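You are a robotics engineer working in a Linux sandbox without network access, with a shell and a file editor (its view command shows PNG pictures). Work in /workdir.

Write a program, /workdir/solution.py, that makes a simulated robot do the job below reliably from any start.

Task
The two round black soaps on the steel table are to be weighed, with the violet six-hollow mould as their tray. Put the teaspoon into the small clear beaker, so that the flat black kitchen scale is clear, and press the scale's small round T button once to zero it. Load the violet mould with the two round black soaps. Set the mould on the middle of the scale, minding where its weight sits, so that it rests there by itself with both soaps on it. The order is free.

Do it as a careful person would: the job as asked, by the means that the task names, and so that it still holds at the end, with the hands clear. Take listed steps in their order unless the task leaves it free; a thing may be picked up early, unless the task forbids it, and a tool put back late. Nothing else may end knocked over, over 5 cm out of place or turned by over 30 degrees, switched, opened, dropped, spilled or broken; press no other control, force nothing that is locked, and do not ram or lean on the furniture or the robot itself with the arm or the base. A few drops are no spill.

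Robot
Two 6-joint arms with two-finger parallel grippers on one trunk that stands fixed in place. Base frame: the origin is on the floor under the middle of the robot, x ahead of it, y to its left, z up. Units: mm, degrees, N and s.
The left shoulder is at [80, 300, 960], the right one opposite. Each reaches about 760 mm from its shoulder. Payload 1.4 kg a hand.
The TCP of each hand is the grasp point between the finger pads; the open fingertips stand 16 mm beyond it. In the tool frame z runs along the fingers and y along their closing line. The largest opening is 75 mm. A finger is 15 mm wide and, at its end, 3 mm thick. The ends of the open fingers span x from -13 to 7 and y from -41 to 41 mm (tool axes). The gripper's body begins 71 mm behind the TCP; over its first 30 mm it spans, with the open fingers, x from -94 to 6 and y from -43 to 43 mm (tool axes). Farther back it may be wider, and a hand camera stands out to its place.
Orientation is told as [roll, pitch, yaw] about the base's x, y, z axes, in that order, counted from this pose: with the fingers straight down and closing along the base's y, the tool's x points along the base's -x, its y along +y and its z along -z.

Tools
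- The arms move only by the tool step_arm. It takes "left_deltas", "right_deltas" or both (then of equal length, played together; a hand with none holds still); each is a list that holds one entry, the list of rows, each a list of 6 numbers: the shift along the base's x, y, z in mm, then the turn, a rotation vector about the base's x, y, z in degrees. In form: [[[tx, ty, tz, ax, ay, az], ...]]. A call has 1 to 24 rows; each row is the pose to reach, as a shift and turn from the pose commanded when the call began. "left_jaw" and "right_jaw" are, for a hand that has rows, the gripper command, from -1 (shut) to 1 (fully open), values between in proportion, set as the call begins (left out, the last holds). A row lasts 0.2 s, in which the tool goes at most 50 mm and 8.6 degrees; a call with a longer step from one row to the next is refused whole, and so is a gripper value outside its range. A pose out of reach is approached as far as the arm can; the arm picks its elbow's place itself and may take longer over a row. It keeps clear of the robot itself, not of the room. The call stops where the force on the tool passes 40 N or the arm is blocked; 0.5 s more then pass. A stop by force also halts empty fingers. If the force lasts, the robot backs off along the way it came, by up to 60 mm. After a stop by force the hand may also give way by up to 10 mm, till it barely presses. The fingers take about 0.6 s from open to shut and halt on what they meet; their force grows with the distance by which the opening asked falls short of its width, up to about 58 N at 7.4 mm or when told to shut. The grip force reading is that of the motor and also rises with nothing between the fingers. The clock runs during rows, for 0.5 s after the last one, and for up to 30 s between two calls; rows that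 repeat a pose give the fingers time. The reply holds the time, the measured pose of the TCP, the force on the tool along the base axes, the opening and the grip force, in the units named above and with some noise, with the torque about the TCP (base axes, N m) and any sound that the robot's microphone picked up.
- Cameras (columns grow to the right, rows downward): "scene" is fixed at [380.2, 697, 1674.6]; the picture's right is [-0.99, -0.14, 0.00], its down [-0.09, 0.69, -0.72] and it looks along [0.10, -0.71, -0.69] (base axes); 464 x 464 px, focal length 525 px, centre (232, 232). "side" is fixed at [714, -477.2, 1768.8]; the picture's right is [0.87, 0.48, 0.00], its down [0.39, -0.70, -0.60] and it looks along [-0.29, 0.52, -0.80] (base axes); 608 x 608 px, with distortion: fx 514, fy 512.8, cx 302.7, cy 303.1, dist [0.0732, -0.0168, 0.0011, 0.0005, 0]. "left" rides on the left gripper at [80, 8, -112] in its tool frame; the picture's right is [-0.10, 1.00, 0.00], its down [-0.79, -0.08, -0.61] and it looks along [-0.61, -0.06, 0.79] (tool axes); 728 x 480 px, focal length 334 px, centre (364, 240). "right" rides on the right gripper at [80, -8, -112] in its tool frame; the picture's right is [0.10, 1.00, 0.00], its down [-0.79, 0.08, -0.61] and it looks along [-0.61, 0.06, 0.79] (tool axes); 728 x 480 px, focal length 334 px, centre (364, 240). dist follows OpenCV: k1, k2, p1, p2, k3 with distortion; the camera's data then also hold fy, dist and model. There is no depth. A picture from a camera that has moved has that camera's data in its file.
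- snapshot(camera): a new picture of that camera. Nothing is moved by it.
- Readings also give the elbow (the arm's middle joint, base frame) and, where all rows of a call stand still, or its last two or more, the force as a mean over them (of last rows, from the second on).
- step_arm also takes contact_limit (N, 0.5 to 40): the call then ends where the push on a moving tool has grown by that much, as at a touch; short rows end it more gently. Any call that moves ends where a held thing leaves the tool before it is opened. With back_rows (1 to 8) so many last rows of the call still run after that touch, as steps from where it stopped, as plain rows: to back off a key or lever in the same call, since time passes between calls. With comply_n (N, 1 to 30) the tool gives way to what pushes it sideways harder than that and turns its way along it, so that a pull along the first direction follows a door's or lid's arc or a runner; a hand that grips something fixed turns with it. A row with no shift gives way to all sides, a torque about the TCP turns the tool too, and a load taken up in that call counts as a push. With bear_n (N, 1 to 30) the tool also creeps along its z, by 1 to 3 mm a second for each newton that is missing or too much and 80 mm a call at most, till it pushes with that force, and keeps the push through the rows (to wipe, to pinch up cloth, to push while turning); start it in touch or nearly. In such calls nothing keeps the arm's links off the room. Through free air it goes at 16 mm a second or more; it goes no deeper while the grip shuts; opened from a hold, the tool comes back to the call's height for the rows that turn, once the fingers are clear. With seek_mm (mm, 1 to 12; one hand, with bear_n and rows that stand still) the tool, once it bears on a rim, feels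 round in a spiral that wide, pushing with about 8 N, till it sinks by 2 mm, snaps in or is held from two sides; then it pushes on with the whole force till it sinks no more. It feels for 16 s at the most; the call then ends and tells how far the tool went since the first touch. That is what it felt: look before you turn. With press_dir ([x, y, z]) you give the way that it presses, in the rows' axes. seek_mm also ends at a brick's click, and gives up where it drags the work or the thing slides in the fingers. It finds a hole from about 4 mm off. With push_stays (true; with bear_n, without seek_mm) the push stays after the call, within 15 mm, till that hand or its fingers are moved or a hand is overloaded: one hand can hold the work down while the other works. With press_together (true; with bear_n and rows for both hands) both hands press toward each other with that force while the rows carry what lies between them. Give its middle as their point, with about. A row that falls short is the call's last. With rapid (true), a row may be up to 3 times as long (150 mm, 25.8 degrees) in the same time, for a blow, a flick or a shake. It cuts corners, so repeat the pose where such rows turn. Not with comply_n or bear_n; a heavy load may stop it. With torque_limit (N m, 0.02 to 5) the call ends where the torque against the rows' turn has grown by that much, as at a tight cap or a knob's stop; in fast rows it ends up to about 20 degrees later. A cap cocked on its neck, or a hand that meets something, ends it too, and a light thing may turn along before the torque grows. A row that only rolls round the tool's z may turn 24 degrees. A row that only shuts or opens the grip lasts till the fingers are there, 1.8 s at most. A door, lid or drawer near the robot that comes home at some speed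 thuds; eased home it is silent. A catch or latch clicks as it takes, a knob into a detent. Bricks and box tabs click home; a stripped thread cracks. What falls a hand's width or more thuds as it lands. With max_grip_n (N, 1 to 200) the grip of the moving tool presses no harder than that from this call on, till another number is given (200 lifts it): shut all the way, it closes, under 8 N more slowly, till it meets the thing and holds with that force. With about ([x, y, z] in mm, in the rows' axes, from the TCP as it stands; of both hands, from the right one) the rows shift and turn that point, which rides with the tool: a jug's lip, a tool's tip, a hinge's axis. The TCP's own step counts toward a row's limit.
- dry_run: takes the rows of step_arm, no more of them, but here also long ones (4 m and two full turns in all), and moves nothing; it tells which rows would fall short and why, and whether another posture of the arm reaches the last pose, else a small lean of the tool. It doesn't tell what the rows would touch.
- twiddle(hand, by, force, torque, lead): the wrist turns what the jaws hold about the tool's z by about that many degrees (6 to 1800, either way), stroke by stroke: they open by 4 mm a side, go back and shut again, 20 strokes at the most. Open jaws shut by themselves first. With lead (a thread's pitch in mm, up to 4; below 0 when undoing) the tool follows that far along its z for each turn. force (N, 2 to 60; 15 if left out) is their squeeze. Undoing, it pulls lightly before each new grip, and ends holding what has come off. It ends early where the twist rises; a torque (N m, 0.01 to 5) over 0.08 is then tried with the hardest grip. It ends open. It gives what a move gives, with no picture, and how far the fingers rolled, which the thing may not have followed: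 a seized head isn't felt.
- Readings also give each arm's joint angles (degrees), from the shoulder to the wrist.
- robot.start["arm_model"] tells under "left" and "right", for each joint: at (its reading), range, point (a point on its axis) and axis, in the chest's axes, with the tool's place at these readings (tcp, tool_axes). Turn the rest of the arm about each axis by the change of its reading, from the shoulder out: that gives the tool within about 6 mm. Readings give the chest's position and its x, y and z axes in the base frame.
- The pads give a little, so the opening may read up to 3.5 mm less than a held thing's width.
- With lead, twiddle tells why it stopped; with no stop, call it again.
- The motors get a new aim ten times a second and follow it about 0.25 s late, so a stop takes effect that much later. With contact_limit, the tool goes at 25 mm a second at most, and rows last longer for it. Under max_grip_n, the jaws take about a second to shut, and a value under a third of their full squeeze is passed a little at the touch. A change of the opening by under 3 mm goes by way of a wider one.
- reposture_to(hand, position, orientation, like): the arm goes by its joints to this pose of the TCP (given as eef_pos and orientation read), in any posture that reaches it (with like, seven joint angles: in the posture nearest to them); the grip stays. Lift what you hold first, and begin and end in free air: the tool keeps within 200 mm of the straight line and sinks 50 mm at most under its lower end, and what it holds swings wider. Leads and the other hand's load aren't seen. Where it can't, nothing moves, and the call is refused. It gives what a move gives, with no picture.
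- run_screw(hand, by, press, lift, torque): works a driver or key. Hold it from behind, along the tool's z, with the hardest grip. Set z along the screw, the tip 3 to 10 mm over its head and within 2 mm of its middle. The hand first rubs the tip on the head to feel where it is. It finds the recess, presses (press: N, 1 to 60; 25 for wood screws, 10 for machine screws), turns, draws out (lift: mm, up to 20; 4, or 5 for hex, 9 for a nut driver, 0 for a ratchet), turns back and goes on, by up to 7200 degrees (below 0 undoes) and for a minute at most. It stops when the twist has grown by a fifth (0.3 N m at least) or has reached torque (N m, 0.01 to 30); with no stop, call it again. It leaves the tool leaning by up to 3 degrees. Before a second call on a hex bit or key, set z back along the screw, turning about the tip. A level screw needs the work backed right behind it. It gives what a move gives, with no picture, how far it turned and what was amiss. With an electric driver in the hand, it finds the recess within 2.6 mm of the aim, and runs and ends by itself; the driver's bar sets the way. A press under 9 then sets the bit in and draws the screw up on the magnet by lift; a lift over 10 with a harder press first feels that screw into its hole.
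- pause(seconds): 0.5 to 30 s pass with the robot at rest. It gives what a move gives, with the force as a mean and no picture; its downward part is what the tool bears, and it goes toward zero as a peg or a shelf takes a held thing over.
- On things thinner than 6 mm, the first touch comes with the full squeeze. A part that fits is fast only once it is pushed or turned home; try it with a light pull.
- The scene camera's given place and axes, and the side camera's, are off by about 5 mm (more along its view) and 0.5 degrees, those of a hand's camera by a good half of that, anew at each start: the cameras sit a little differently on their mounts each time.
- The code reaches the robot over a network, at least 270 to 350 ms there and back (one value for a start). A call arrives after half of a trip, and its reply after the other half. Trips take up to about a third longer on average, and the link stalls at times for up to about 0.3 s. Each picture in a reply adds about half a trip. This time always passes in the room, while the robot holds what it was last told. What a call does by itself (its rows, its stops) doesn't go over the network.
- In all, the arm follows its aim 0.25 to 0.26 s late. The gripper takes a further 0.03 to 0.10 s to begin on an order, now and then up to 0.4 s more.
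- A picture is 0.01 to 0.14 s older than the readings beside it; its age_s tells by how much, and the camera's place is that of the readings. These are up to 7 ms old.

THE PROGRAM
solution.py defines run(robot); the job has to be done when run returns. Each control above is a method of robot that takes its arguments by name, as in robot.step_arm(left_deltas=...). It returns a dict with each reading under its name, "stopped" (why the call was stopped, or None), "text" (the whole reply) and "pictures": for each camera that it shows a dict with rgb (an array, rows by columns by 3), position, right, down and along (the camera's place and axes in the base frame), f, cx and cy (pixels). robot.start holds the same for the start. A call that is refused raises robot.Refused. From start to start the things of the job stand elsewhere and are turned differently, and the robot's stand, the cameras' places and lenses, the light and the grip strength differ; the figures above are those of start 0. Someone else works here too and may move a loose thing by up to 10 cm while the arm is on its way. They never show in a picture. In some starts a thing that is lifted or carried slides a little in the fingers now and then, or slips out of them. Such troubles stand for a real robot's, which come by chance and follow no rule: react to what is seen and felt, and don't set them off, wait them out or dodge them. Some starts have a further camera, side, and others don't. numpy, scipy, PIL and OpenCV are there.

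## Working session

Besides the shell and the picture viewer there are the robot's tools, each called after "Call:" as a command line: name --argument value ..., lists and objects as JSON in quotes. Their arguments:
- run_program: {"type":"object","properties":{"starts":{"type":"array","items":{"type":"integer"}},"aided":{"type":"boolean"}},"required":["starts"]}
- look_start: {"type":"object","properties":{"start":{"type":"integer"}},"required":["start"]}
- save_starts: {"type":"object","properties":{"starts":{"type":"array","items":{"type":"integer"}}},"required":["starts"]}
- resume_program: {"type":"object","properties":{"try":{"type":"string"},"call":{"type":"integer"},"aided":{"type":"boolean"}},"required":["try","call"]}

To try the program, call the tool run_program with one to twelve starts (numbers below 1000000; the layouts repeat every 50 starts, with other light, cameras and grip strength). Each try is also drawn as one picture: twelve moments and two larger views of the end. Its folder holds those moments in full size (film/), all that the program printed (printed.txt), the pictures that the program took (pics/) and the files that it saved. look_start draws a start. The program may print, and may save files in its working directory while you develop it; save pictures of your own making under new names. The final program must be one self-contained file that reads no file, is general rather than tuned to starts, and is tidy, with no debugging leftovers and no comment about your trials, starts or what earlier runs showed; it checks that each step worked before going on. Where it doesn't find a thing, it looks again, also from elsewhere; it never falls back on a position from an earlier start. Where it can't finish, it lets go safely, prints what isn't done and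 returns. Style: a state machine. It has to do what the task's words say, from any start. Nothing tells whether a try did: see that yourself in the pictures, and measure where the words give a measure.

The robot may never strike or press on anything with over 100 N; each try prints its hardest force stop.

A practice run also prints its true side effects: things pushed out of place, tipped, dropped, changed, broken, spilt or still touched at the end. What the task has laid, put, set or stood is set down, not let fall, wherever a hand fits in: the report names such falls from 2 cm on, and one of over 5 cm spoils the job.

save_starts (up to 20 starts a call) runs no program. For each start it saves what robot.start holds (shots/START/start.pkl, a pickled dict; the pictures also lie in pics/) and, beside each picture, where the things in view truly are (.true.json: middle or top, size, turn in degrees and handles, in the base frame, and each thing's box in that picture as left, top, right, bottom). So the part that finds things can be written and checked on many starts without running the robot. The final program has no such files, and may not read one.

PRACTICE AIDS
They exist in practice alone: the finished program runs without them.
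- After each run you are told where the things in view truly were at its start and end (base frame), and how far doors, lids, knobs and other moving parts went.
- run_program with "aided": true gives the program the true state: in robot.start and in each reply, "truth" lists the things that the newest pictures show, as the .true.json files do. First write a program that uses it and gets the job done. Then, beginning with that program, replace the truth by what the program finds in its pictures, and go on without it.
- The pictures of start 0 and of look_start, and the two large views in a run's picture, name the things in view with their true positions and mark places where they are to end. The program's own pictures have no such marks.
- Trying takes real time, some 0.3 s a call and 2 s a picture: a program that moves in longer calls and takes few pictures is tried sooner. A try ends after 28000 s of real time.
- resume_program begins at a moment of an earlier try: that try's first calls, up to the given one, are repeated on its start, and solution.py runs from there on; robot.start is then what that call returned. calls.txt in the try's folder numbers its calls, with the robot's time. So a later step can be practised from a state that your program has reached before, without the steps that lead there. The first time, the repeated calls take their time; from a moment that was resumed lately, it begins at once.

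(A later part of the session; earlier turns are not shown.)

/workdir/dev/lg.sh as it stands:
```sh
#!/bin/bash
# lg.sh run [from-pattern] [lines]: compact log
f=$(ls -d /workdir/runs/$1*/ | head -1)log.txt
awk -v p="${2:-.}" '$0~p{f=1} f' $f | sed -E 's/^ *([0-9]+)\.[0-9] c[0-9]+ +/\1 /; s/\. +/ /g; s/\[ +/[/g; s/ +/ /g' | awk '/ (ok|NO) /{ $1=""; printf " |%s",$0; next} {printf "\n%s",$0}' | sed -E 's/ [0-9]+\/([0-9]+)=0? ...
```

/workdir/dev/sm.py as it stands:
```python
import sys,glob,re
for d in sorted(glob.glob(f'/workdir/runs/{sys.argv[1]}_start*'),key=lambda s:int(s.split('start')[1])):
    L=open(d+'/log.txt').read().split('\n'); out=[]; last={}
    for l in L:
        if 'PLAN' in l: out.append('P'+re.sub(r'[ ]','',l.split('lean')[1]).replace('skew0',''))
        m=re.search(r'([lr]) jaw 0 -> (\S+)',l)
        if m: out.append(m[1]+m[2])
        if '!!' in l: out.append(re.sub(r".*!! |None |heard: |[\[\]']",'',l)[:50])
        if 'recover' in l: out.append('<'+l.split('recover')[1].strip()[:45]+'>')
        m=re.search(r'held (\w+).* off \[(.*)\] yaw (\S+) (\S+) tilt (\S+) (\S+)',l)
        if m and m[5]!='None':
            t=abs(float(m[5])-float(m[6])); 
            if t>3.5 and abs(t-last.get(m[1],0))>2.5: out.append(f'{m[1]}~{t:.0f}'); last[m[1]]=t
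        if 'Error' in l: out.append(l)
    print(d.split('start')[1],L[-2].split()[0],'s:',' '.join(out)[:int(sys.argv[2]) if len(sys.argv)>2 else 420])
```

Call:
run_program --starts '[1,12,23,26,30,32,33,41]' --aided true

```text
start 1: the program ran to its end; ended at 396 s after 257 calls; force stops 0; side effects: none; picture: runs/021_start1/film.png
truly, at the start (base frame, mm): teaspoon middle [622.0, 109.0, 925.0], turned -156.0 degrees; lab beaker middle [455.0, 442.0, 947.0], turned 13.0 degrees; kitchen scale tare button middle [484.0, 95.0, 919.0], slid to -0.0 (shut 0.0, open 2.0); round charcoal soap middle [480.0, -280.0, 912.0], turned -90.0 degrees; left violet soap mould middle [520.0, -80.0, 915.0], turned 0.0 degrees; round charcoal soap middle [600.0, -280.0, 912.0], turned -90.0 degrees; kitchen scale pan top [588.0, 150.0, 918.0], turned -90.0 degrees; kitchen scale middle [570.0, 150.0, 909.0], turned -90.0 degrees
truly, at the end (base frame, mm): teaspoon middle [463.0, 447.0, 964.0], turned -138.0 degrees; lab beaker middle [455.0, 442.0, 947.0], turned 13.0 degrees; kitchen scale tare button middle [484.0, 95.0, 919.0], slid to -0.0 (shut 0.0, open 2.0); round charcoal soap middle [600.0, 109.0, 960.0], turned -52.0 degrees; left violet soap mould middle [590.0, 148.0, 933.0], turned 10.0 degrees; round charcoal soap middle [589.0, 188.0, 960.0], turned -54.0 degrees; kitchen scale pan top [588.0, 150.0, 918.0], turned -90.0 degrees; kitchen scale middle [570.0, 150.0, 909.0], turned -90.0 degrees
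truly, parts that move: kitchen scale tare button slides from 0 (shut) to 2 (open) mm: -0 at the start, -0 to -0 on the way, -0 at the end; blender's run key slides from 0 (shut) to 2 (open) mm: -0 at the start, -0 to -0 on the way, -0 at the end
clear_scale: the spoon is not where it was
clear_scale: the spoon has rolled in the fingers
done

start 12: the program ran to its end; ended at 249 s after 165 calls; force stops 0; side effects: none; picture: runs/021_start12/film.png
truly, at the start (base frame, mm): teaspoon middle [517.0, 135.0, 925.0], turned -96.0 degrees; lab beaker middle [553.0, 381.0, 947.0], turned 151.0 degrees; kitchen scale tare button middle [484.0, 45.0, 919.0], slid to -0.0 (shut 0.0, open 2.0); round charcoal soap middle [480.0, -330.0, 912.0], turned -90.0 degrees; left violet soap mould middle [520.0, -130.0, 915.0], turned 0.0 degrees; round charcoal soap middle [600.0, -330.0, 912.0], turned -90.0 degrees; kitchen scale pan top [588.0, 100.0, 918.0], turned -90.0 degrees; kitchen scale middle [570.0, 100.0, 909.0], turned -90.0 degrees
truly, at the end (base frame, mm): teaspoon middle [562.0, 403.0, 971.0], turned -117.0 degrees; lab beaker middle [553.0, 381.0, 947.0], turned 151.0 degrees; kitchen scale tare button middle [484.0, 45.0, 919.0], slid to -0.0 (shut 0.0, open 2.0); round charcoal soap middle [603.0, 60.0, 960.0], turned -46.0 degrees; left violet soap mould middle [587.0, 97.0, 933.0], turned 9.0 degrees; round charcoal soap middle [590.0, 138.0, 960.0], turned -53.0 degrees; kitchen scale pan top [588.0, 100.0, 918.0], turned -90.0 degrees; kitchen scale middle [570.0, 100.0, 909.0], turned -90.0 degrees
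truly, parts that move: kitchen scale tare button slides from 0 (shut) to 2 (open) mm: -0 at the start, -0 to -0 on the way, -0 at the end
done

start 23: the program ran to its end; ended at 337 s after 203 calls; force stops 1, the hardest at 40 N; side effects: none; picture: runs/021_start23/film.png
truly, at the start (base frame, mm): teaspoon middle [673.0, 145.0, 925.0], turned -138.0 degrees; lab beaker middle [688.0, 333.0, 947.0], turned 43.0 degrees; kitchen scale tare button middle [534.0, 95.0, 919.0], slid to -0.0 (shut 0.0, open 2.0); round charcoal soap middle [530.0, -280.0, 912.0], turned -90.0 degrees; left violet soap mould middle [570.0, -80.0, 915.0], turned 0.0 degrees; round charcoal soap middle [650.0, -280.0, 912.0], turned -90.0 degrees; kitchen scale pan top [638.0, 150.0, 918.0], turned -90.0 degrees; kitchen scale middle [620.0, 150.0, 909.0], turned -90.0 degrees
truly, at the end (base frame, mm): teaspoon middle [710.0, 343.0, 971.0], turned -170.0 degrees; lab beaker middle [688.0, 333.0, 947.0], turned 43.0 degrees; kitchen scale tare button middle [534.0, 95.0, 919.0], slid to -0.0 (shut 0.0, open 2.0); round charcoal soap middle [653.0, 111.0, 960.0], turned -68.0 degrees; left violet soap mould middle [638.0, 150.0, 933.0], turned 5.0 degrees; round charcoal soap middle [646.0, 191.0, 960.0], turned -75.0 degrees; kitchen scale pan top [638.0, 150.0, 918.0], turned -90.0 degrees; kitchen scale middle [620.0, 150.0, 909.0], turned -90.0 degrees
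truly, parts that move: kitchen scale tare button slides from 0 (shut) to 2 (open) mm: -0 at the start, -0 to -0 on the way, -0 at the end; induction plate heat dial turns from 210 (shut) to 0 (open) degrees: 210 at the start, 210 to 210 on the way, 210 at the end
clear_scale: the left arm was stopped: stopped in row 4 (left hand): the force on the tool passed its limit at 40 N (the readings are from after the stop); the commanded pose is now the measured one
done

start 26: the program ran to its end; ended at 339 s after 187 calls; force stops 0; side effects: none; picture: runs/021_start26/film.png
truly, at the start (base frame, mm): teaspoon middle [673.0, 32.0, 925.0], turned 46.0 degrees; lab beaker middle [676.0, 227.0, 947.0], turned 130.0 degrees; kitchen scale tare button middle [534.0, -5.0, 919.0], slid to -0.0 (shut 0.0, open 2.0); round charcoal soap middle [530.0, -380.0, 912.0], turned -90.0 degrees; left violet soap mould middle [570.0, -180.0, 915.0], turned 0.0 degrees; round charcoal soap middle [650.0, -380.0, 912.0], turned -90.0 degrees; kitchen scale pan top [638.0, 50.0, 918.0], turned -90.0 degrees; kitchen scale middle [620.0, 50.0, 909.0], turned -90.0 degrees; splash goggles middle [816.0, 441.0, 919.0], turned -87.0 degrees
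truly, at the end (base frame, mm): teaspoon middle [666.0, 45.0, 925.0], turned 48.0 degrees; lab beaker middle [676.0, 227.0, 947.0], turned 130.0 degrees; kitchen scale tare button middle [534.0, -5.0, 919.0], slid to -0.0 (shut 0.0, open 2.0); round charcoal soap middle [530.0, -380.0, 912.0], turned -90.0 degrees; left violet soap mould middle [570.0, -180.0, 915.0], turned 0.0 degrees; round charcoal soap middle [650.0, -380.0, 912.0], turned -90.0 degrees; kitchen scale pan top [638.0, 50.0, 918.0], turned -90.0 degrees; kitchen scale middle [620.0, 50.0, 909.0], turned -90.0 degrees; jug of lye solution middle [890.0, 250.0, 972.0], turned 110.0 degrees; splash goggles middle [816.0, 441.0, 919.0], turned -87.0 degrees
truly, parts that move: kitchen scale tare button slides from 0 (shut) to 2 (open) mm: -0 at the start, -0 to -0 on the way, -0 at the end; blender's run key slides from 0 (shut) to 2 (open) mm: -0 at the start, -0 to -0 on the way, -0 at the end
clear_scale: the fingers do not get down round the spoon
clear_scale: the spoon is not where it was
clear_scale: the spoon is not held well (0.0 mm)
clear_scale: the fingers do not get down round the spoon
clear_scale: the spoon is not where it was
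clear_scale: the spoon is not held well (0.0 mm)
not done

start 30: the program ran to its end; ended at 326 s after 211 calls; force stops 0; side effects: none; picture: runs/021_start30/film.png
truly, at the start (base frame, mm): teaspoon middle [565.0, 44.0, 925.0], turned 90.0 degrees; lab beaker middle [528.0, 277.0, 947.0], turned 66.0 degrees; kitchen scale tare button middle [534.0, -5.0, 919.0], slid to -0.0 (shut 0.0, open 2.0); round charcoal soap middle [530.0, -380.0, 912.0], turned -90.0 degrees; left violet soap mould middle [570.0, -180.0, 915.0], turned 0.0 degrees; round charcoal soap middle [650.0, -380.0, 912.0], turned -90.0 degrees; kitchen scale pan top [638.0, 50.0, 918.0], turned -90.0 degrees; kitchen scale middle [620.0, 50.0, 909.0], turned -90.0 degrees
truly, at the end (base frame, mm): teaspoon middle [520.0, 275.0, 965.0], turned 2.0 degrees; lab beaker middle [528.0, 277.0, 947.0], turned 66.0 degrees; kitchen scale tare button middle [534.0, -5.0, 919.0], slid to -0.0 (shut 0.0, open 2.0); round charcoal soap middle [655.0, 20.0, 960.0], turned -42.0 degrees; left violet soap mould middle [635.0, 54.0, 933.0], turned 15.0 degrees; round charcoal soap middle [633.0, 97.0, 960.0], turned -45.0 degrees; kitchen scale pan top [638.0, 50.0, 918.0], turned -90.0 degrees
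truly, parts that move: kitchen scale tare button slides from 0 (shut) to 2 (open) mm: -0 at the start, -0 to -0 on the way, -0 at the end
clear_scale: the left arm was stopped: stopped in row 3 (left hand): the arm was blocked (hand on something outside); the commanded pose is now the measured one
done

start 32: the program ran to its end; ended at 342 s after 218 calls; force stops 0; side effects: none; picture: runs/021_start32/film.png
truly, at the start (base frame, mm): teaspoon middle [585.0, 182.0, 925.0], turned -155.0 degrees; lab beaker middle [646.0, 381.0, 947.0], turned -68.0 degrees; kitchen scale tare button middle [534.0, 95.0, 919.0], slid to -0.0 (shut 0.0, open 2.0); round charcoal soap middle [530.0, -280.0, 912.0], turned -90.0 degrees; left violet soap mould middle [570.0, -80.0, 915.0], turned 0.0 degrees; round charcoal soap middle [650.0, -280.0, 912.0], turned -90.0 degrees; kitchen scale pan top [638.0, 150.0, 918.0], turned -90.0 degrees; kitchen scale middle [620.0, 150.0, 909.0], turned -90.0 degrees
truly, at the end (base frame, mm): teaspoon middle [666.0, 393.0, 972.0], turned -154.0 degrees; lab beaker middle [647.0, 381.0, 947.0], turned -68.0 degrees; kitchen scale tare button middle [534.0, 95.0, 919.0], slid to -0.0 (shut 0.0, open 2.0); round charcoal soap middle [656.0, 112.0, 960.0], turned -63.0 degrees; left violet soap mould middle [638.0, 149.0, 933.0], turned 10.0 degrees; round charcoal soap middle [640.0, 191.0, 960.0], turned -55.0 degrees; kitchen scale pan top [638.0, 150.0, 918.0], turned -90.0 degrees; kitchen scale middle [620.0, 150.0, 909.0], turned -90.0 degrees
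truly, parts that move: kitchen scale tare button slides from 0 (shut) to 2 (open) mm: -0 at the start, -0 to -0 on the way, -0 at the end; induction plate heat dial turns from 210 (shut) to 0 (open) degrees: 210 at the start, 210 to 210 on the way, 210 at the end
done

start 33: the program ran to its end; ended at 379 s after 235 calls; force stops 0; side effects: none; picture: runs/021_start33/film.png
truly, at the start (base frame, mm): teaspoon middle [627.0, 84.0, 925.0], turned 142.0 degrees; lab beaker middle [534.0, 327.0, 947.0], turned -7.0 degrees; kitchen scale tare button middle [534.0, 45.0, 919.0], slid to -0.0 (shut 0.0, open 2.0); round charcoal soap middle [530.0, -330.0, 912.0], turned -90.0 degrees; left violet soap mould middle [570.0, -130.0, 915.0], turned 0.0 degrees; round charcoal soap middle [650.0, -330.0, 912.0], turned -90.0 degrees; kitchen scale pan top [638.0, 100.0, 918.0], turned -90.0 degrees; kitchen scale middle [620.0, 100.0, 909.0], turned -90.0 degrees; splash goggles middle [816.0, 491.0, 919.0], turned -87.0 degrees
truly, at the end (base frame, mm): teaspoon middle [526.0, 325.0, 963.0], turned -15.0 degrees; lab beaker middle [534.0, 327.0, 947.0], turned -7.0 degrees; kitchen scale tare button middle [534.0, 45.0, 919.0], slid to -0.0 (shut 0.0, open 2.0); round charcoal soap middle [647.0, 60.0, 960.0], turned -58.0 degrees; left violet soap mould middle [633.0, 97.0, 933.0], turned 10.0 degrees; round charcoal soap middle [636.0, 139.0, 960.0], turned -55.0 degrees; kitchen scale pan top [638.0, 100.0, 918.0], turned -90.0 degrees; kitchen scale middle [620.0, 100.0, 909.0], turned -90.0 degrees
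truly, parts that move: kitchen scale tare button slides from 0 (shut) to 2 (open) mm: -0 at the start, -0 to -0 on the way, -0 at the end
clear_scale: the spoon is not where it was
done

start 41: the program ran to its end; ended at 372 s after 251 calls; force stops 0; side effects: none; picture: runs/021_start41/film.png
truly, at the start (base frame, mm): teaspoon middle [596.0, 32.0, 925.0], turned -94.0 degrees; lab beaker middle [565.0, 299.0, 947.0], turned -91.0 degrees; kitchen scale tare button middle [434.0, -5.0, 919.0], slid to -0.0 (shut 0.0, open 2.0); round charcoal soap middle [430.0, -380.0, 912.0], turned -90.0 degrees; left violet soap mould middle [470.0, -180.0, 915.0], turned 0.0 degrees; round charcoal soap middle [550.0, -380.0, 912.0], turned -90.0 degrees; kitchen scale pan top [538.0, 50.0, 918.0], turned -90.0 degrees; kitchen scale middle [520.0, 50.0, 909.0], turned -90.0 degrees; splash goggles middle [716.0, 441.0, 919.0], turned -87.0 degrees
truly, at the end (base frame, mm): teaspoon middle [560.0, 287.0, 963.0], turned 43.0 degrees; lab beaker middle [565.0, 299.0, 947.0], turned -91.0 degrees; round charcoal soap middle [549.0, 15.0, 960.0], turned -43.0 degrees; left violet soap mould middle [533.0, 51.0, 933.0], turned 10.0 degrees; round charcoal soap middle [535.0, 92.0, 960.0], turned -50.0 degrees; kitchen scale pan top [538.0, 50.0, 918.0], turned -90.0 degrees; kitchen scale middle [520.0, 50.0, 909.0], turned -90.0 degrees; splash goggles middle [716.0, 441.0, 919.0], turned -87.0 degrees
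truly, parts that move: kitchen scale tare button slides from 0 (shut) to 2 (open) mm: -0 at the start, -0 to -0 on the way, -0 at the end; induction plate heat dial turns from 210 (shut) to 0 (open) degrees: 210 at the start, 210 to 210 on the way, 210 at the end
clear_scale: the spoon has rolled in the fingers
clear_scale: the spoon has rolled in the fingers
clear_scale: the spoon has rolled in the fingers
done
```

```bash
cd /workdir/dev; python3 sm.py 021 520
```

```text
1 395.6 s: P[0,180,40,20]relay l1.9 spoon~64 spoon~67 P[-40,180,20,5] <the spoon is not where it was> P[0,180,40,10]relay l5.0 spoon~13 P[-40,180,20,5] l1.3 spoon~78 <the spoon has rolled in the fingers> spoon~81 P[-40,180,20,5] l7.4 spoon~4 l0.0 click r63.3 r63.2 l20.7
12 248.7 s: P[-40,180,-20,0] l7.4 l0.0 click r63.5 r63.0 l18.6
23 337.1 s: P[0,0,-10,30]relay stopped in row 4 (left hand): the force on the too <the left arm was stopped: stopped in row 4 (l> P[0,0,-10,30]relay l2.1 spoon~56 spoon~60 spoon~54 P[-40,180,-20,0] l7.5 spoon~12 l0.1 click r63.1 r63.1 l18.5
26 338.1 s: P[0,0,50,-30]skew-30relay <the fingers do not get down round the spoon> P[0,0,50,-30]skew-30relay l0.7 spoon~12 P[-40,180,-20,-5] <the spoon is not where it was> P[0,0,50,-30]skew-30relay l0.0 <the spoon is not held well (0.0 mm)> P[0,0,50,-30]skew-15relay <the fingers do not get down round the spoon> P[0,0,50,-30]skew-30relay l0.9 P[-40,180,-20,-5] <the spoon is not where it was> P[0,0,50,-30]skew-30relay l0.0 <the spoon is not held well (0.0 mm)>
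30 326.1 s: P[-40,0,45,-5]skew-15relay r1.1 spoon~85 P[-40,0,40,0] stopped in row 3 (left hand): the arm was blocked  <the left arm was stopped: stopped in row 3 (l> P[-40,0,50,0] l6.9 spoon~5 l0.0 click r62.7 r62.6 r19.6
32 341.4 s: P[0,180,20,20]relay l2.2 spoon~62 spoon~67 spoon~64 P[0,0,10,20]relay l4.7 spoon~12 spoon~15 spoon~19 P[-40,180,-20,0] l7.2 spoon~12 l0.0 click r62.7 r63.0 l18.2
33 378.6 s: P[0,180,40,-20]relay l2.3 spoon~71 P[0,0,10,-30]relay l2.1 spoon~57 spoon~63 spoon~60 P[-40,0,40,0] <the spoon is not where it was> P[-40,0,50,-5] l6.7 l0.0 click r63.2 r62.7 l20.2
41 371.6 s: P[-40,0,50,5]skew15 l1.5 spoon~77 <the spoon has rolled in the fingers> spoon~82 spoon~78 P[-40,0,50,0]skew15 l1.6 spoon~81 <the spoon has rolled in the fingers> spoon~85 P[-40,0,50,0]skew15 l1.6 spoon~82 <the spoon has rolled in the fingers> spoon~87 P[-40,0,50,5]skew15 l7.7 spoon~9 spoon~5 l0.0 click r61.7 r63.2 r19.3
```

```bash
cd /workdir/dev; for s in 23 30; do ./lg.sh 021_start$s clear_scale 400 | grep -v 'held s' | grep -B7 -A1 -m1 '!!' | sed -E 's/\| (ok|NO) (mould|soap|beaker)[^|]*//g' | cut -c1-150; echo; done;  for s in 1 33; do ./lg.sh 021_start$s clear_scale 400 | grep -v 'held s' | grep -B8 'not where' | sed -E 's/\| (ok|NO) (mould|soap|beaker)[^|]*//g' | cut -c1-150; echo; done
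```

```text
43 PLAN along,flip,pitch,lean [0, 0, -10, 30] skew 0 relay
49 r 8r [290 -341 1060.] tilt 12 miss [-0 -0.7 -0.4] 0.4 w 75.1 F 6 mg 3 
49 pic 14 scene
49 pic 15 side
49 -- take left spoon
55 l 21r [664 148 988.] tilt 32 miss [0 -0.9 1.4] 0.3 w 22.2 F 15 mg 5 
55 pic 16 left | ok scale n79 .96 s2 [0.8 -2 ] 0 | ok spoon n65 .91 s1 [1.9 -1.2] 1
58 !! stopped in row 4 (left hand): the force on the tool passed its limit at 40 N (the readings are from after the stop); the commanded pose is now t
58 l 3r [667 147 943.] tilt 30 miss [-2 0.6 -3.1] 1.4 w 22.2 F 11 mg 5 

99 l 1r [542 40 940.] tilt 40 miss [-1.2 0.5 -4.2] 0.6 w 22.2 F 1 mg 5 
100 l 1r [546 39 945.] tilt 40 miss [2.2 -1 1.5] 0.7 w 22.2 F 3 mg 5 
101 l 1r [543 40 943.] tilt 40 miss [-0.4 0.4 -0.5] 0.3 w 22.2 F 2 mg 4 
101 pic 27 left | ok scale n144 .91 s5 [9.5 -2.8] -0 | ok spoon n73 .64 s1 [9.4 -3.3] -4
103 l 1r [542 44 934.] tilt 40 miss [-11 9 -9.7] 4.5 w 22.2 F 10 mg -4 [0.5 2.1 -6.3 -0.1 2.1 0.3] [0.2 0.6 0.4 0.3 0.3 0 ]
105 l 2r [542 44 932.] tilt 40 miss [-10.6 8.5 -11.7] 4.9 w 22.1 F 17 mg -4 [0.5 0.7 -4 -1.1 2.1 -0.2] [0.2 0.6 0.4 -0.4 0.3 0.1]
106 l 2r [543 44 929.] tilt 40 miss [-10.4 8.9 -15.1] 5.3 w 21.5 F 23 mg -4 [0.5 0.7 -4.8 -0.6 2.3 -0.2] [0.2 0.6 0.4 -0.4 0.3 -0.3]
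108 !! stopped in row 3 (left hand): the arm was blocked (hand on something outside); the commanded pose is now the measured one []
108 l 2r [548 44 936.] tilt 43 miss [-4.4 9 -8.3] 5.5 w 21.6 F 3 mg -4 

82 ===== clear_scale 
82 PLAN along,flip,pitch,lean [-40, 180, 20, 5] skew 0 
88 l 10r [291 341 1063.] tilt 12 miss [0.5 1.1 2.9] 0.3 w 75.1 F 1 mg 3 
88 pic 24 scene
88 pic 25 side
88 -- take left spoon
91 l 9r [531 197 988.] tilt 21 miss [-3.5 -1.6 3.7] 0.5 w 21.9 F 7 mg 3 
91 pic 26 left | ok scale n100 .99 s0 [5.4 -3.8] -0 | NO spoon n66 .11 s0 [-76.5 23.2] 14 | NO spoon n65 .12 s0 [-76.5 23.2] 14
91 ===== recover the spoon is not where it was

139 ===== clear_scale 
139 PLAN along,flip,pitch,lean [-40, 0, 40, 0] skew 0 
144 l 11r [292 340 1060.] tilt 12 miss [1.7 0.4 0 ] 0.2 w 75.3 F 4 mg 5 
144 pic 34 scene
144 pic 35 side
144 -- take left spoon
149 l 11r [546 101 984.] tilt 40 miss [0 -2.1 0.6] 0.4 w 21.9 F 4 mg 7 
149 pic 36 left | ok scale n161 .93 s8 [-2.6 2.6] 0 | NO spoon n97 .05 s0 [-75.9 29.9] 9 | NO spoon n97 .04 s0 [-75.9 29.9] 9
149 ===== recover the spoon is not where it was
```

```bash
cd /workdir; ls; wc -l src/*.py dev/*.py; cat dev/mk.sh; cat dev/p
```

```text
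dev
log.txt
pics
runs
shots
solution.py
src
start0
   346 src/a_core.py
   288 src/b_view.py
   110 src/c_room.py
    83 src/d_things.py
   174 src/e_world.py
   170 src/f_plans.py
   377 src/g_job.py
     9 dev/_p.py
     5 dev/cache.py
    17 dev/cam.py
    66 dev/debug.py
    14 dev/e1.py
    25 dev/e2.py
    29 dev/e3.py
    43 dev/e4.py
    26 dev/e5.py
    22 dev/e6.py
     8 dev/ed.py
    33 dev/exp_head.py
    20 dev/f1.py
    23 dev/f2.py
    30 dev/f3.py
    17 dev/f4.py
    10 dev/f5.py
    58 dev/fit0.py
    50 dev/kin.py
    50 dev/lib.py
    26 dev/lib0.py
    11 dev/mont.py
    11 dev/show.py
    15 dev/sm.py
    11 dev/summ.py
    25 dev/t.py
    11 dev/t2.py
    14 dev/t3.py
    11 dev/t4.py
    14 dev/zoom.py
  2252 total
#!/bin/bash
cd /workdir; cat src/[a-g]_*.py $@ > solution.py; python3 -m pyflakes solution.py 2>/dev/null; python3 -c "import solution"
#!/bin/bash
# apply a patch script from stdin, then build with the harness
cd /workdir/dev; (echo "from ed import *"; cat) > _p.py; python3 _p.py && ./mk.sh dev/debug.py && echo built
```

```bash
cd /workdir; cat src/a_core.py
```

```text
"""Weigh two soaps in their mould: clear the scale, zero it, load the mould and set it on the pan.

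Units are mm, degrees and N. Poses are 4 x 4 matrices in the base frame.
"""
from collections import Counter, namedtuple
from functools import lru_cache
from itertools import product

import cv2
import numpy as np
from scipy.ndimage import map_coordinates
from scipy.optimize import linprog

HANDS = ("left", "right")
X, Y, Z = np.eye(3)
NO_LOAD = (0.0, np.zeros(3))


class Setback(Exception):
    """A step did not work out. Names the things whose places are in doubt since."""

    def __init__(self, why, *doubted):
        super().__init__(why)
        self.doubted = doubted


# ---------------------------------------------------------------- geometry

def unit(v):
    return v / (np.linalg.norm(v, axis=-1, keepdims=True) + 1e-12)


def wrap(angle, period=360.0):
    return (angle + period / 2) % period - period / 2


def heading(v):
    return np.degrees(np.arctan2(v[..., 1], v[..., 0]))


def spin(axis, angle):
    """Rotations about the base axis 0, 1 or 2; the angle may be an array."""
    a = np.radians(np.asarray(angle, float))
    i, j = (axis + 1) % 3, (axis + 2) % 3
    R = np.zeros(a.shape + (3, 3))
    R[..., axis, axis] = 1
    R[..., i, i] = R[..., j, j] = np.cos(a)
    R[..., j, i] = np.sin(a)
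    R[..., i, j] = -np.sin(a)
    return R


def turn(vector):
    return cv2.Rodrigues(np.radians(np.asarray(vector, float)))[0]


def turn_vector(R):
    w = np.array([R[2, 1] - R[1, 2], R[0, 2] - R[2, 0], R[1, 0] - R[0, 1]]) / 2
    return unit(w) * np.degrees(np.arctan2(np.linalg.norm(w), (np.trace(R) - 1) / 2))


def pose(p=(0, 0, 0), R=np.eye(3)):
    p, R = np.asarray(p, float), np.asarray(R, float)
    T = np.zeros(np.broadcast_shapes(p.shape[:-1], R.shape[:-2]) + (4, 4))
    T[..., :3, :3], T[..., :3, 3], T[..., 3, 3] = R, p, 1
    return T


def inverse(T):
    return np.linalg.inv(T)


def apply(T, points):
    return np.asarray(points, float) @ np.swapaxes(T[..., :3, :3], -1, -2) + (
        T[..., None, :3, 3] if np.ndim(points) > 1 else T[..., :3, 3])


def shifted(T, shift):
    return pose(T[..., :3, 3] + shift, T[..., :3, :3])


def nudged(T, twist):
    """T shifted and turned (about its own origin) along the base axes."""
    return pose(T[..., :3, 3] + twist[:3], turn(twist[3:]) @ T[..., :3, :3])


def twist_between(A, B):
    return np.r_[B[:3, 3] - A[:3, 3], turn_vector(B[:3, :3] @ A[:3, :3].T)]


def length(twist):
    """How long a move is, in mm of shift or in as much turn as takes the same time."""
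    return max(np.linalg.norm(twist[:3]), 5.5 * np.linalg.norm(twist[3:]))


def pinch(point, R, inner):
    """The pose with the turn R that brings one of its own points to the given point."""
    return pose(point - (R @ np.asarray(inner, float)[..., None])[..., 0], R)


def hand_turn(azimuth, tilt, roll=0.0):
    """Fingers leaning by tilt from straight down toward azimuth, rolled about their length."""
    return spin(2, azimuth) @ spin(1, 180 - np.asarray(tilt, float)) @ spin(2, roll)


# ---------------------------------------------------------------- the arm's kinematics

class Chain:
    """Closed-form kinematics: base yaw, three pitch joints, side swing and roll."""

    def __init__(self, start, hand):
        model = start["arm_model"][hand]
        used = [i for i, axis in enumerate(model["axis"]) if np.any(axis)]
        points = np.array(model["point"])[used] + start["chest position"]
        axes = unit(np.array(model["axis"])[used])
        tool = pose(np.add(model["tcp"], start["chest position"]), np.array(model["tool_axes"]).T)
        wrist = points[5] + axes[5] * ((points[4] - points[5]) @ axes[5])
        self.base = np.r_[points[0, :2], points[1, 2]]
        self.offset = np.linalg.norm(points[1, :2] - points[0, :2])
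        self.links = np.linalg.norm(np.diff([points[1], points[2], points[3], wrist], axis=0), axis=1)
        self.wrist = apply(inverse(tool), wrist) * [1, 0, 1]
        q = self.joints(tool)
        self.limits = np.array(model["range"])[used] + (q - np.array(model["at"])[used])[:, None]
        spans = np.diff(self.limits[4:]) / 2
        self.limits[0], self.limits[2, 0], self.limits[4:] = (-120, 120), 10, np.hstack([-spans, spans])

    def skeleton(self, q):
        """Shoulder, elbow, wrist pitch joint and wrist centre."""
        pitch = np.radians(np.cumsum(q[..., 1:4], axis=-1))
        zero = np.zeros(q.shape[:-1] + (1,))
        out = self.offset + np.concatenate([zero, np.cumsum(self.links * np.sin(pitch), -1)], -1)
        up = np.concatenate([zero, np.cumsum(self.links * np.cos(pitch), -1)], -1)
        yaw = np.radians(q[..., :1])
        return self.base + np.stack([out * np.cos(yaw), out * np.sin(yaw), up], -1)

    def tool(self, q):
        R = spin(2, q[..., 0]) @ spin(1, q[..., 1:4].sum(-1)) @ spin(0, q[..., 4]) @ spin(2, q[..., 5])
        return pose(self.skeleton(q)[..., 3, :] - R @ self.wrist, R)

    def joints(self, T):
        w = apply(T, self.wrist) - self.base
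        yaw = heading(w)
        M = spin(2, -yaw) @ T[..., :3, :3]
        pitch = np.arctan2(M[..., 0, 2], M[..., 2, 2])
        pitch = np.where(pitch < -1, pitch + 2 * np.pi, pitch)
        a, b, c = self.links
        out = np.hypot(w[..., 0], w[..., 1]) - self.offset - c * np.sin(pitch)
        up = w[..., 2] - c * np.cos(pitch)
        bend = (out ** 2 + up ** 2 - a * a - b * b) / (2 * a * b)
        elbow = np.arccos(np.clip(bend, -1, 1))
        shoulder = np.arctan2(out, up) - np.arctan2(b * np.sin(elbow), a + b * np.cos(elbow))
        side = -np.arcsin(np.clip(M[..., 1, 2], -1, 1))
        roll = np.arctan2(M[..., 1, 0], M[..., 1, 1])
        elbow_or_gap = np.where(bend > 1, 1 - bend, elbow)
        return np.stack([yaw, *np.degrees([shoulder, elbow_or_gap, pitch - shoulder - elbow, side, roll])], -1)

    def within(self, q, margin):
        return np.clip(q, self.limits[:, 0] + margin, self.limits[:, 1] - margin)

    def margin(self, q):
        """Degrees left to the nearest joint limit; a nearly straight elbow counts as near."""
        room = np.minimum(q - self.limits[:, 0], self.limits[:, 1] - q)
        return (room * [1, 1, 0.4, 1, 1, 1]).min(-1)


# ---------------------------------------------------------------- what is believed about the world

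class Belief:
    """A Kalman filter over the errors of arms and cameras and the poses of the things."""

    def __init__(self):
        self.x, self.P, self.part = np.zeros(0), np.zeros((0, 0)), {}

    def set(self, name, mean, sigma):
        if name not in self.part:
            self.part[name] = np.arange(len(self.x), len(self.x) + len(sigma))
            self.x = np.pad(self.x, (0, len(sigma)))
            self.P = np.pad(self.P, (0, len(sigma)))
        i = self.part[name]
        self.x[i] = mean
        self.P[i, :] = self.P[:, i] = 0
        self.P[i, i] = np.square(sigma)

    def get(self, name, x=None):
        return (self.x if x is None else x)[self.part[name]]

    def fade(self, name, keep, sigma):
        i = self.part[name]
        self.x[i] *= keep
        self.P[i, :] *= keep
        self.P[:, i] *= keep
        self.P[i, i] += (1 - keep ** 2) * np.square(sigma)

    def loosen(self, name, sigma):
        i = self.part[name][:len(sigma)]
        self.P[i, i] += np.square(sigma)

    def slope(self, function, names):
        """Jacobian of a pose-valued function of the state, as twists."""
        H, T = np.zeros((6, len(self.x))), function(self.x)
        for i in np.concatenate([self.part[name] for name in names]):
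            x = self.x.copy()
            x[i] += 0.01
            H[:, i] = twist_between(T, function(x)) / 0.01
        return H

    def update(self, H, spread, twist, information):
        gain = self.P @ H.T @ inverse(spread)
        self.x = self.x + gain @ twist
        self.P = self.P - gain @ (spread - inverse(information + inverse(spread))) @ gain.T
        self.P = (self.P + self.P.T) / 2


class Arm:
    """One arm: where its hand truly is, and moves that make up for the friction of its joints."""

    FRICTION = np.array([0.18, 0.55, 0.42, 0.36, 0.28, 0.26])
    STIFFNESS = np.array([80.0, 80, 80, 10, 10, 10])
    PLAY = [0.6, 0.6, 0.6, 0.1, 0.1, 0.12]
    SAG = [0.7, 0.7, 1.6, 1.0]

    def __init__(self, robot, belief, hand):
        self.robot, self.belief, self.hand = robot, belief, hand
        self.chain = Chain(robot.start, hand)
        self.read(robot.start)
        self.aim, self.lag = self.q, np.zeros(6)
        self.load, self.held, self.parked = NO_LOAD, None, False
        self.mount = self.reply = None
        belief.set(hand + " joints", 0, [1.0, 1.0, 1.0, 2.0, 2.2, 2.8])
        belief.set(hand + " base", 0, [4, 4, 3, 0.3, 0.3, 0.1])
        belief.set(hand + " sag", self.SAG, [0.6, 1.0, 1.0, 1.0])
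        belief.set(hand + " tool", 0, [1.5, 1.5, 1.5])
        belief.set(hand + " play", 0, self.PLAY)
        belief.set(hand + " mount", 0, [3, 3, 3, 0.25, 0.25, 0.25])
        self.errors = [hand + part for part in (" joints", " base", " sag", " tool", " play")]

    def read(self, reply):
        roll, pitch, yaw = reply[self.hand + "_orientation"]
        self.reading = pose(reply[self.hand + "_eef_pos"],
                            spin(2, yaw) @ spin(1, pitch) @ spin(0, roll) @ spin(1, 180))
        self.q = self.chain.joints(self.reading)
        self.width = reply[self.hand + "_gripper_width"]
        self.force = np.array(reply[self.hand + "_force"])

    def true_pose(self, q=None, x=None):
        q = self.q if q is None else q
        joints, base, sag, tool, play = (self.belief.get(name, x) for name in self.errors)
        arms = apply(self.chain.tool(q), [-43, 0, -110])[..., None, :] - self.chain.skeleton(q)
        plane = spin(2, q[..., 0])
        swing_axis = (plane @ spin(1, q[..., 1:4].sum(-1)))[..., 0]
        bend = np.zeros(q.shape)
        bend[..., 1:4] = (arms[..., :3, :] * plane[..., None, :, 0]).sum(-1) / [1000, 1000, 200] * sag[:3]
        bend[..., 4] = (np.cross(arms[..., 3, :], -Z) * swing_axis).sum(-1) / 200 * sag[3]
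        T = shifted(self.chain.tool(q + joints + bend), -self.chain.base)
        return nudged(pose(self.chain.base + base[:3], turn(base[3:])) @ T @ pose(tool), play)

    def joints_for(self, target, rounds=3):
        """The joint readings at which the hand truly is at the target."""
        q = self.chain.joints(target)
        for _ in range(rounds):
            q = self.chain.joints(target @ inverse(self.true_pose(q)) @ self.chain.tool(q))
        return q

    def margin(self, targets):
        return self.chain.margin(self.joints_for(targets, 1))

    def raised(self, T, height):
        """The pose T higher up, and drawn in toward the shoulder as far as the joints ask for."""
        inward = unit((self.chain.base - T[:3, 3]) * [1, 1, 0])
        poses = shifted(T, height * Z + np.arange(0, 2 * height, 3)[:, None] * inward)
        return poses[np.minimum(self.margin(poses), 4).argmax()]

    def step(self, rows, **options):
        if "jaw" in options:
            options[self.hand + "_jaw"] = float(np.clip(options.pop("jaw") / 37.5 - 1, -1, 1))
        before, self.parked = self.reading, False
        self.reply = self.robot.step_arm(**{self.hand + "_deltas": [np.round(rows, 3).tolist()]}, **options)
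        self.read(self.reply)
        way = twist_between(before, self.reading)
        keep = np.exp(-(np.linalg.norm(way[:3]) + 4 * np.linalg.norm(way[3:])) / 150)
        self.belief.fade(self.hand + " play", keep, self.PLAY)
        return self.reply["stopped"]

    def droop(self, q):
        """How far the load in the hand bends each joint."""
        weight, centre = self.load
        steps = np.vstack([np.zeros(6), np.eye(6) * 0.01])
        heights = apply(self.chain.tool(q + steps), centre)[:, 2]
        return weight * np.degrees(np.degrees((heights[1:] - heights[0]) / 10)) / self.STIFFNESS

    def rows_to(self, aims):
        """The aims, with more between them where a step is too long for one row."""
        rows = [self.aim]
        for aim in aims:
            way = twist_between(*self.chain.tool(np.array([rows[-1], aim])))
            rows += list(np.linspace(rows[-1], aim, int(length(way) / 44) + 2)[1:])
        return rows[1:]

    def follow(self, path, touching=False, **options):
        """Play joint readings, one a row. Tells why the arm was stopped, if it was.

        Each joint is sent ahead by its friction and its droop. What still remains
        in free air is made up for from then on."""
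        last, lag, aims = self.q, self.lag, []
        for q in path:
            share = np.clip((q - last) / 0.08, -1, 1)
            lag, last = lag + share ** 2 * (np.sign(share) * self.FRICTION - lag), q
            aims.append(self.chain.within(q + lag + self.droop(q), 1.0))
        aims = self.rows_to(aims)
        for first in range(0, len(aims), 23):
            part, begin = aims[first:first + 23], self.chain.tool(self.aim)
            stopped = self.step([twist_between(begin, self.chain.tool(aim)) for aim in part + part[-1:]], **options)
            if stopped:
                self.aim, self.lag = self.q, np.zeros(6)
                return stopped
            self.aim = part[-1]
        lag = self.aim - self.droop(self.q) - self.q
        self.lag = np.clip(lag, -self.FRICTION, self.FRICTION)
        if not touching:
            self.aim = self.aim - 0.8 * (lag - self.lag)
        return None

    def line_to(self, target, speed):
        """Joint readings along the straight way to a true pose, at so many mm a row."""
        begin, end = self.reading, self.chain.tool(self.joints_for(target))
        way = twist_between(begin, end)
        count = int(length(way) / speed) + 1
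        return self.chain.joints(np.array([nudged(begin, way * k / count) for k in range(1, count + 1)]))

    def go(self, path, **options):
        stopped = self.follow(path, **options)
        if stopped:
            raise Setback(f"the {self.hand} arm was stopped: {stopped}")

    def move(self, target, speed, **options):
        self.go(self.line_to(target, speed), **options)

    def settle(self, target, speed=20.0, within=1.2):
        for _ in range(4):
            self.move(target, speed)
            miss = twist_between(self.true_pose(), target)
            if np.linalg.norm(miss[:3]) < within and np.linalg.norm(miss[3:]) < 1.2:
                break

    def set_jaw(self, width, **options):
        self.step([np.zeros(6)] * 5, jaw=width, **options)
```

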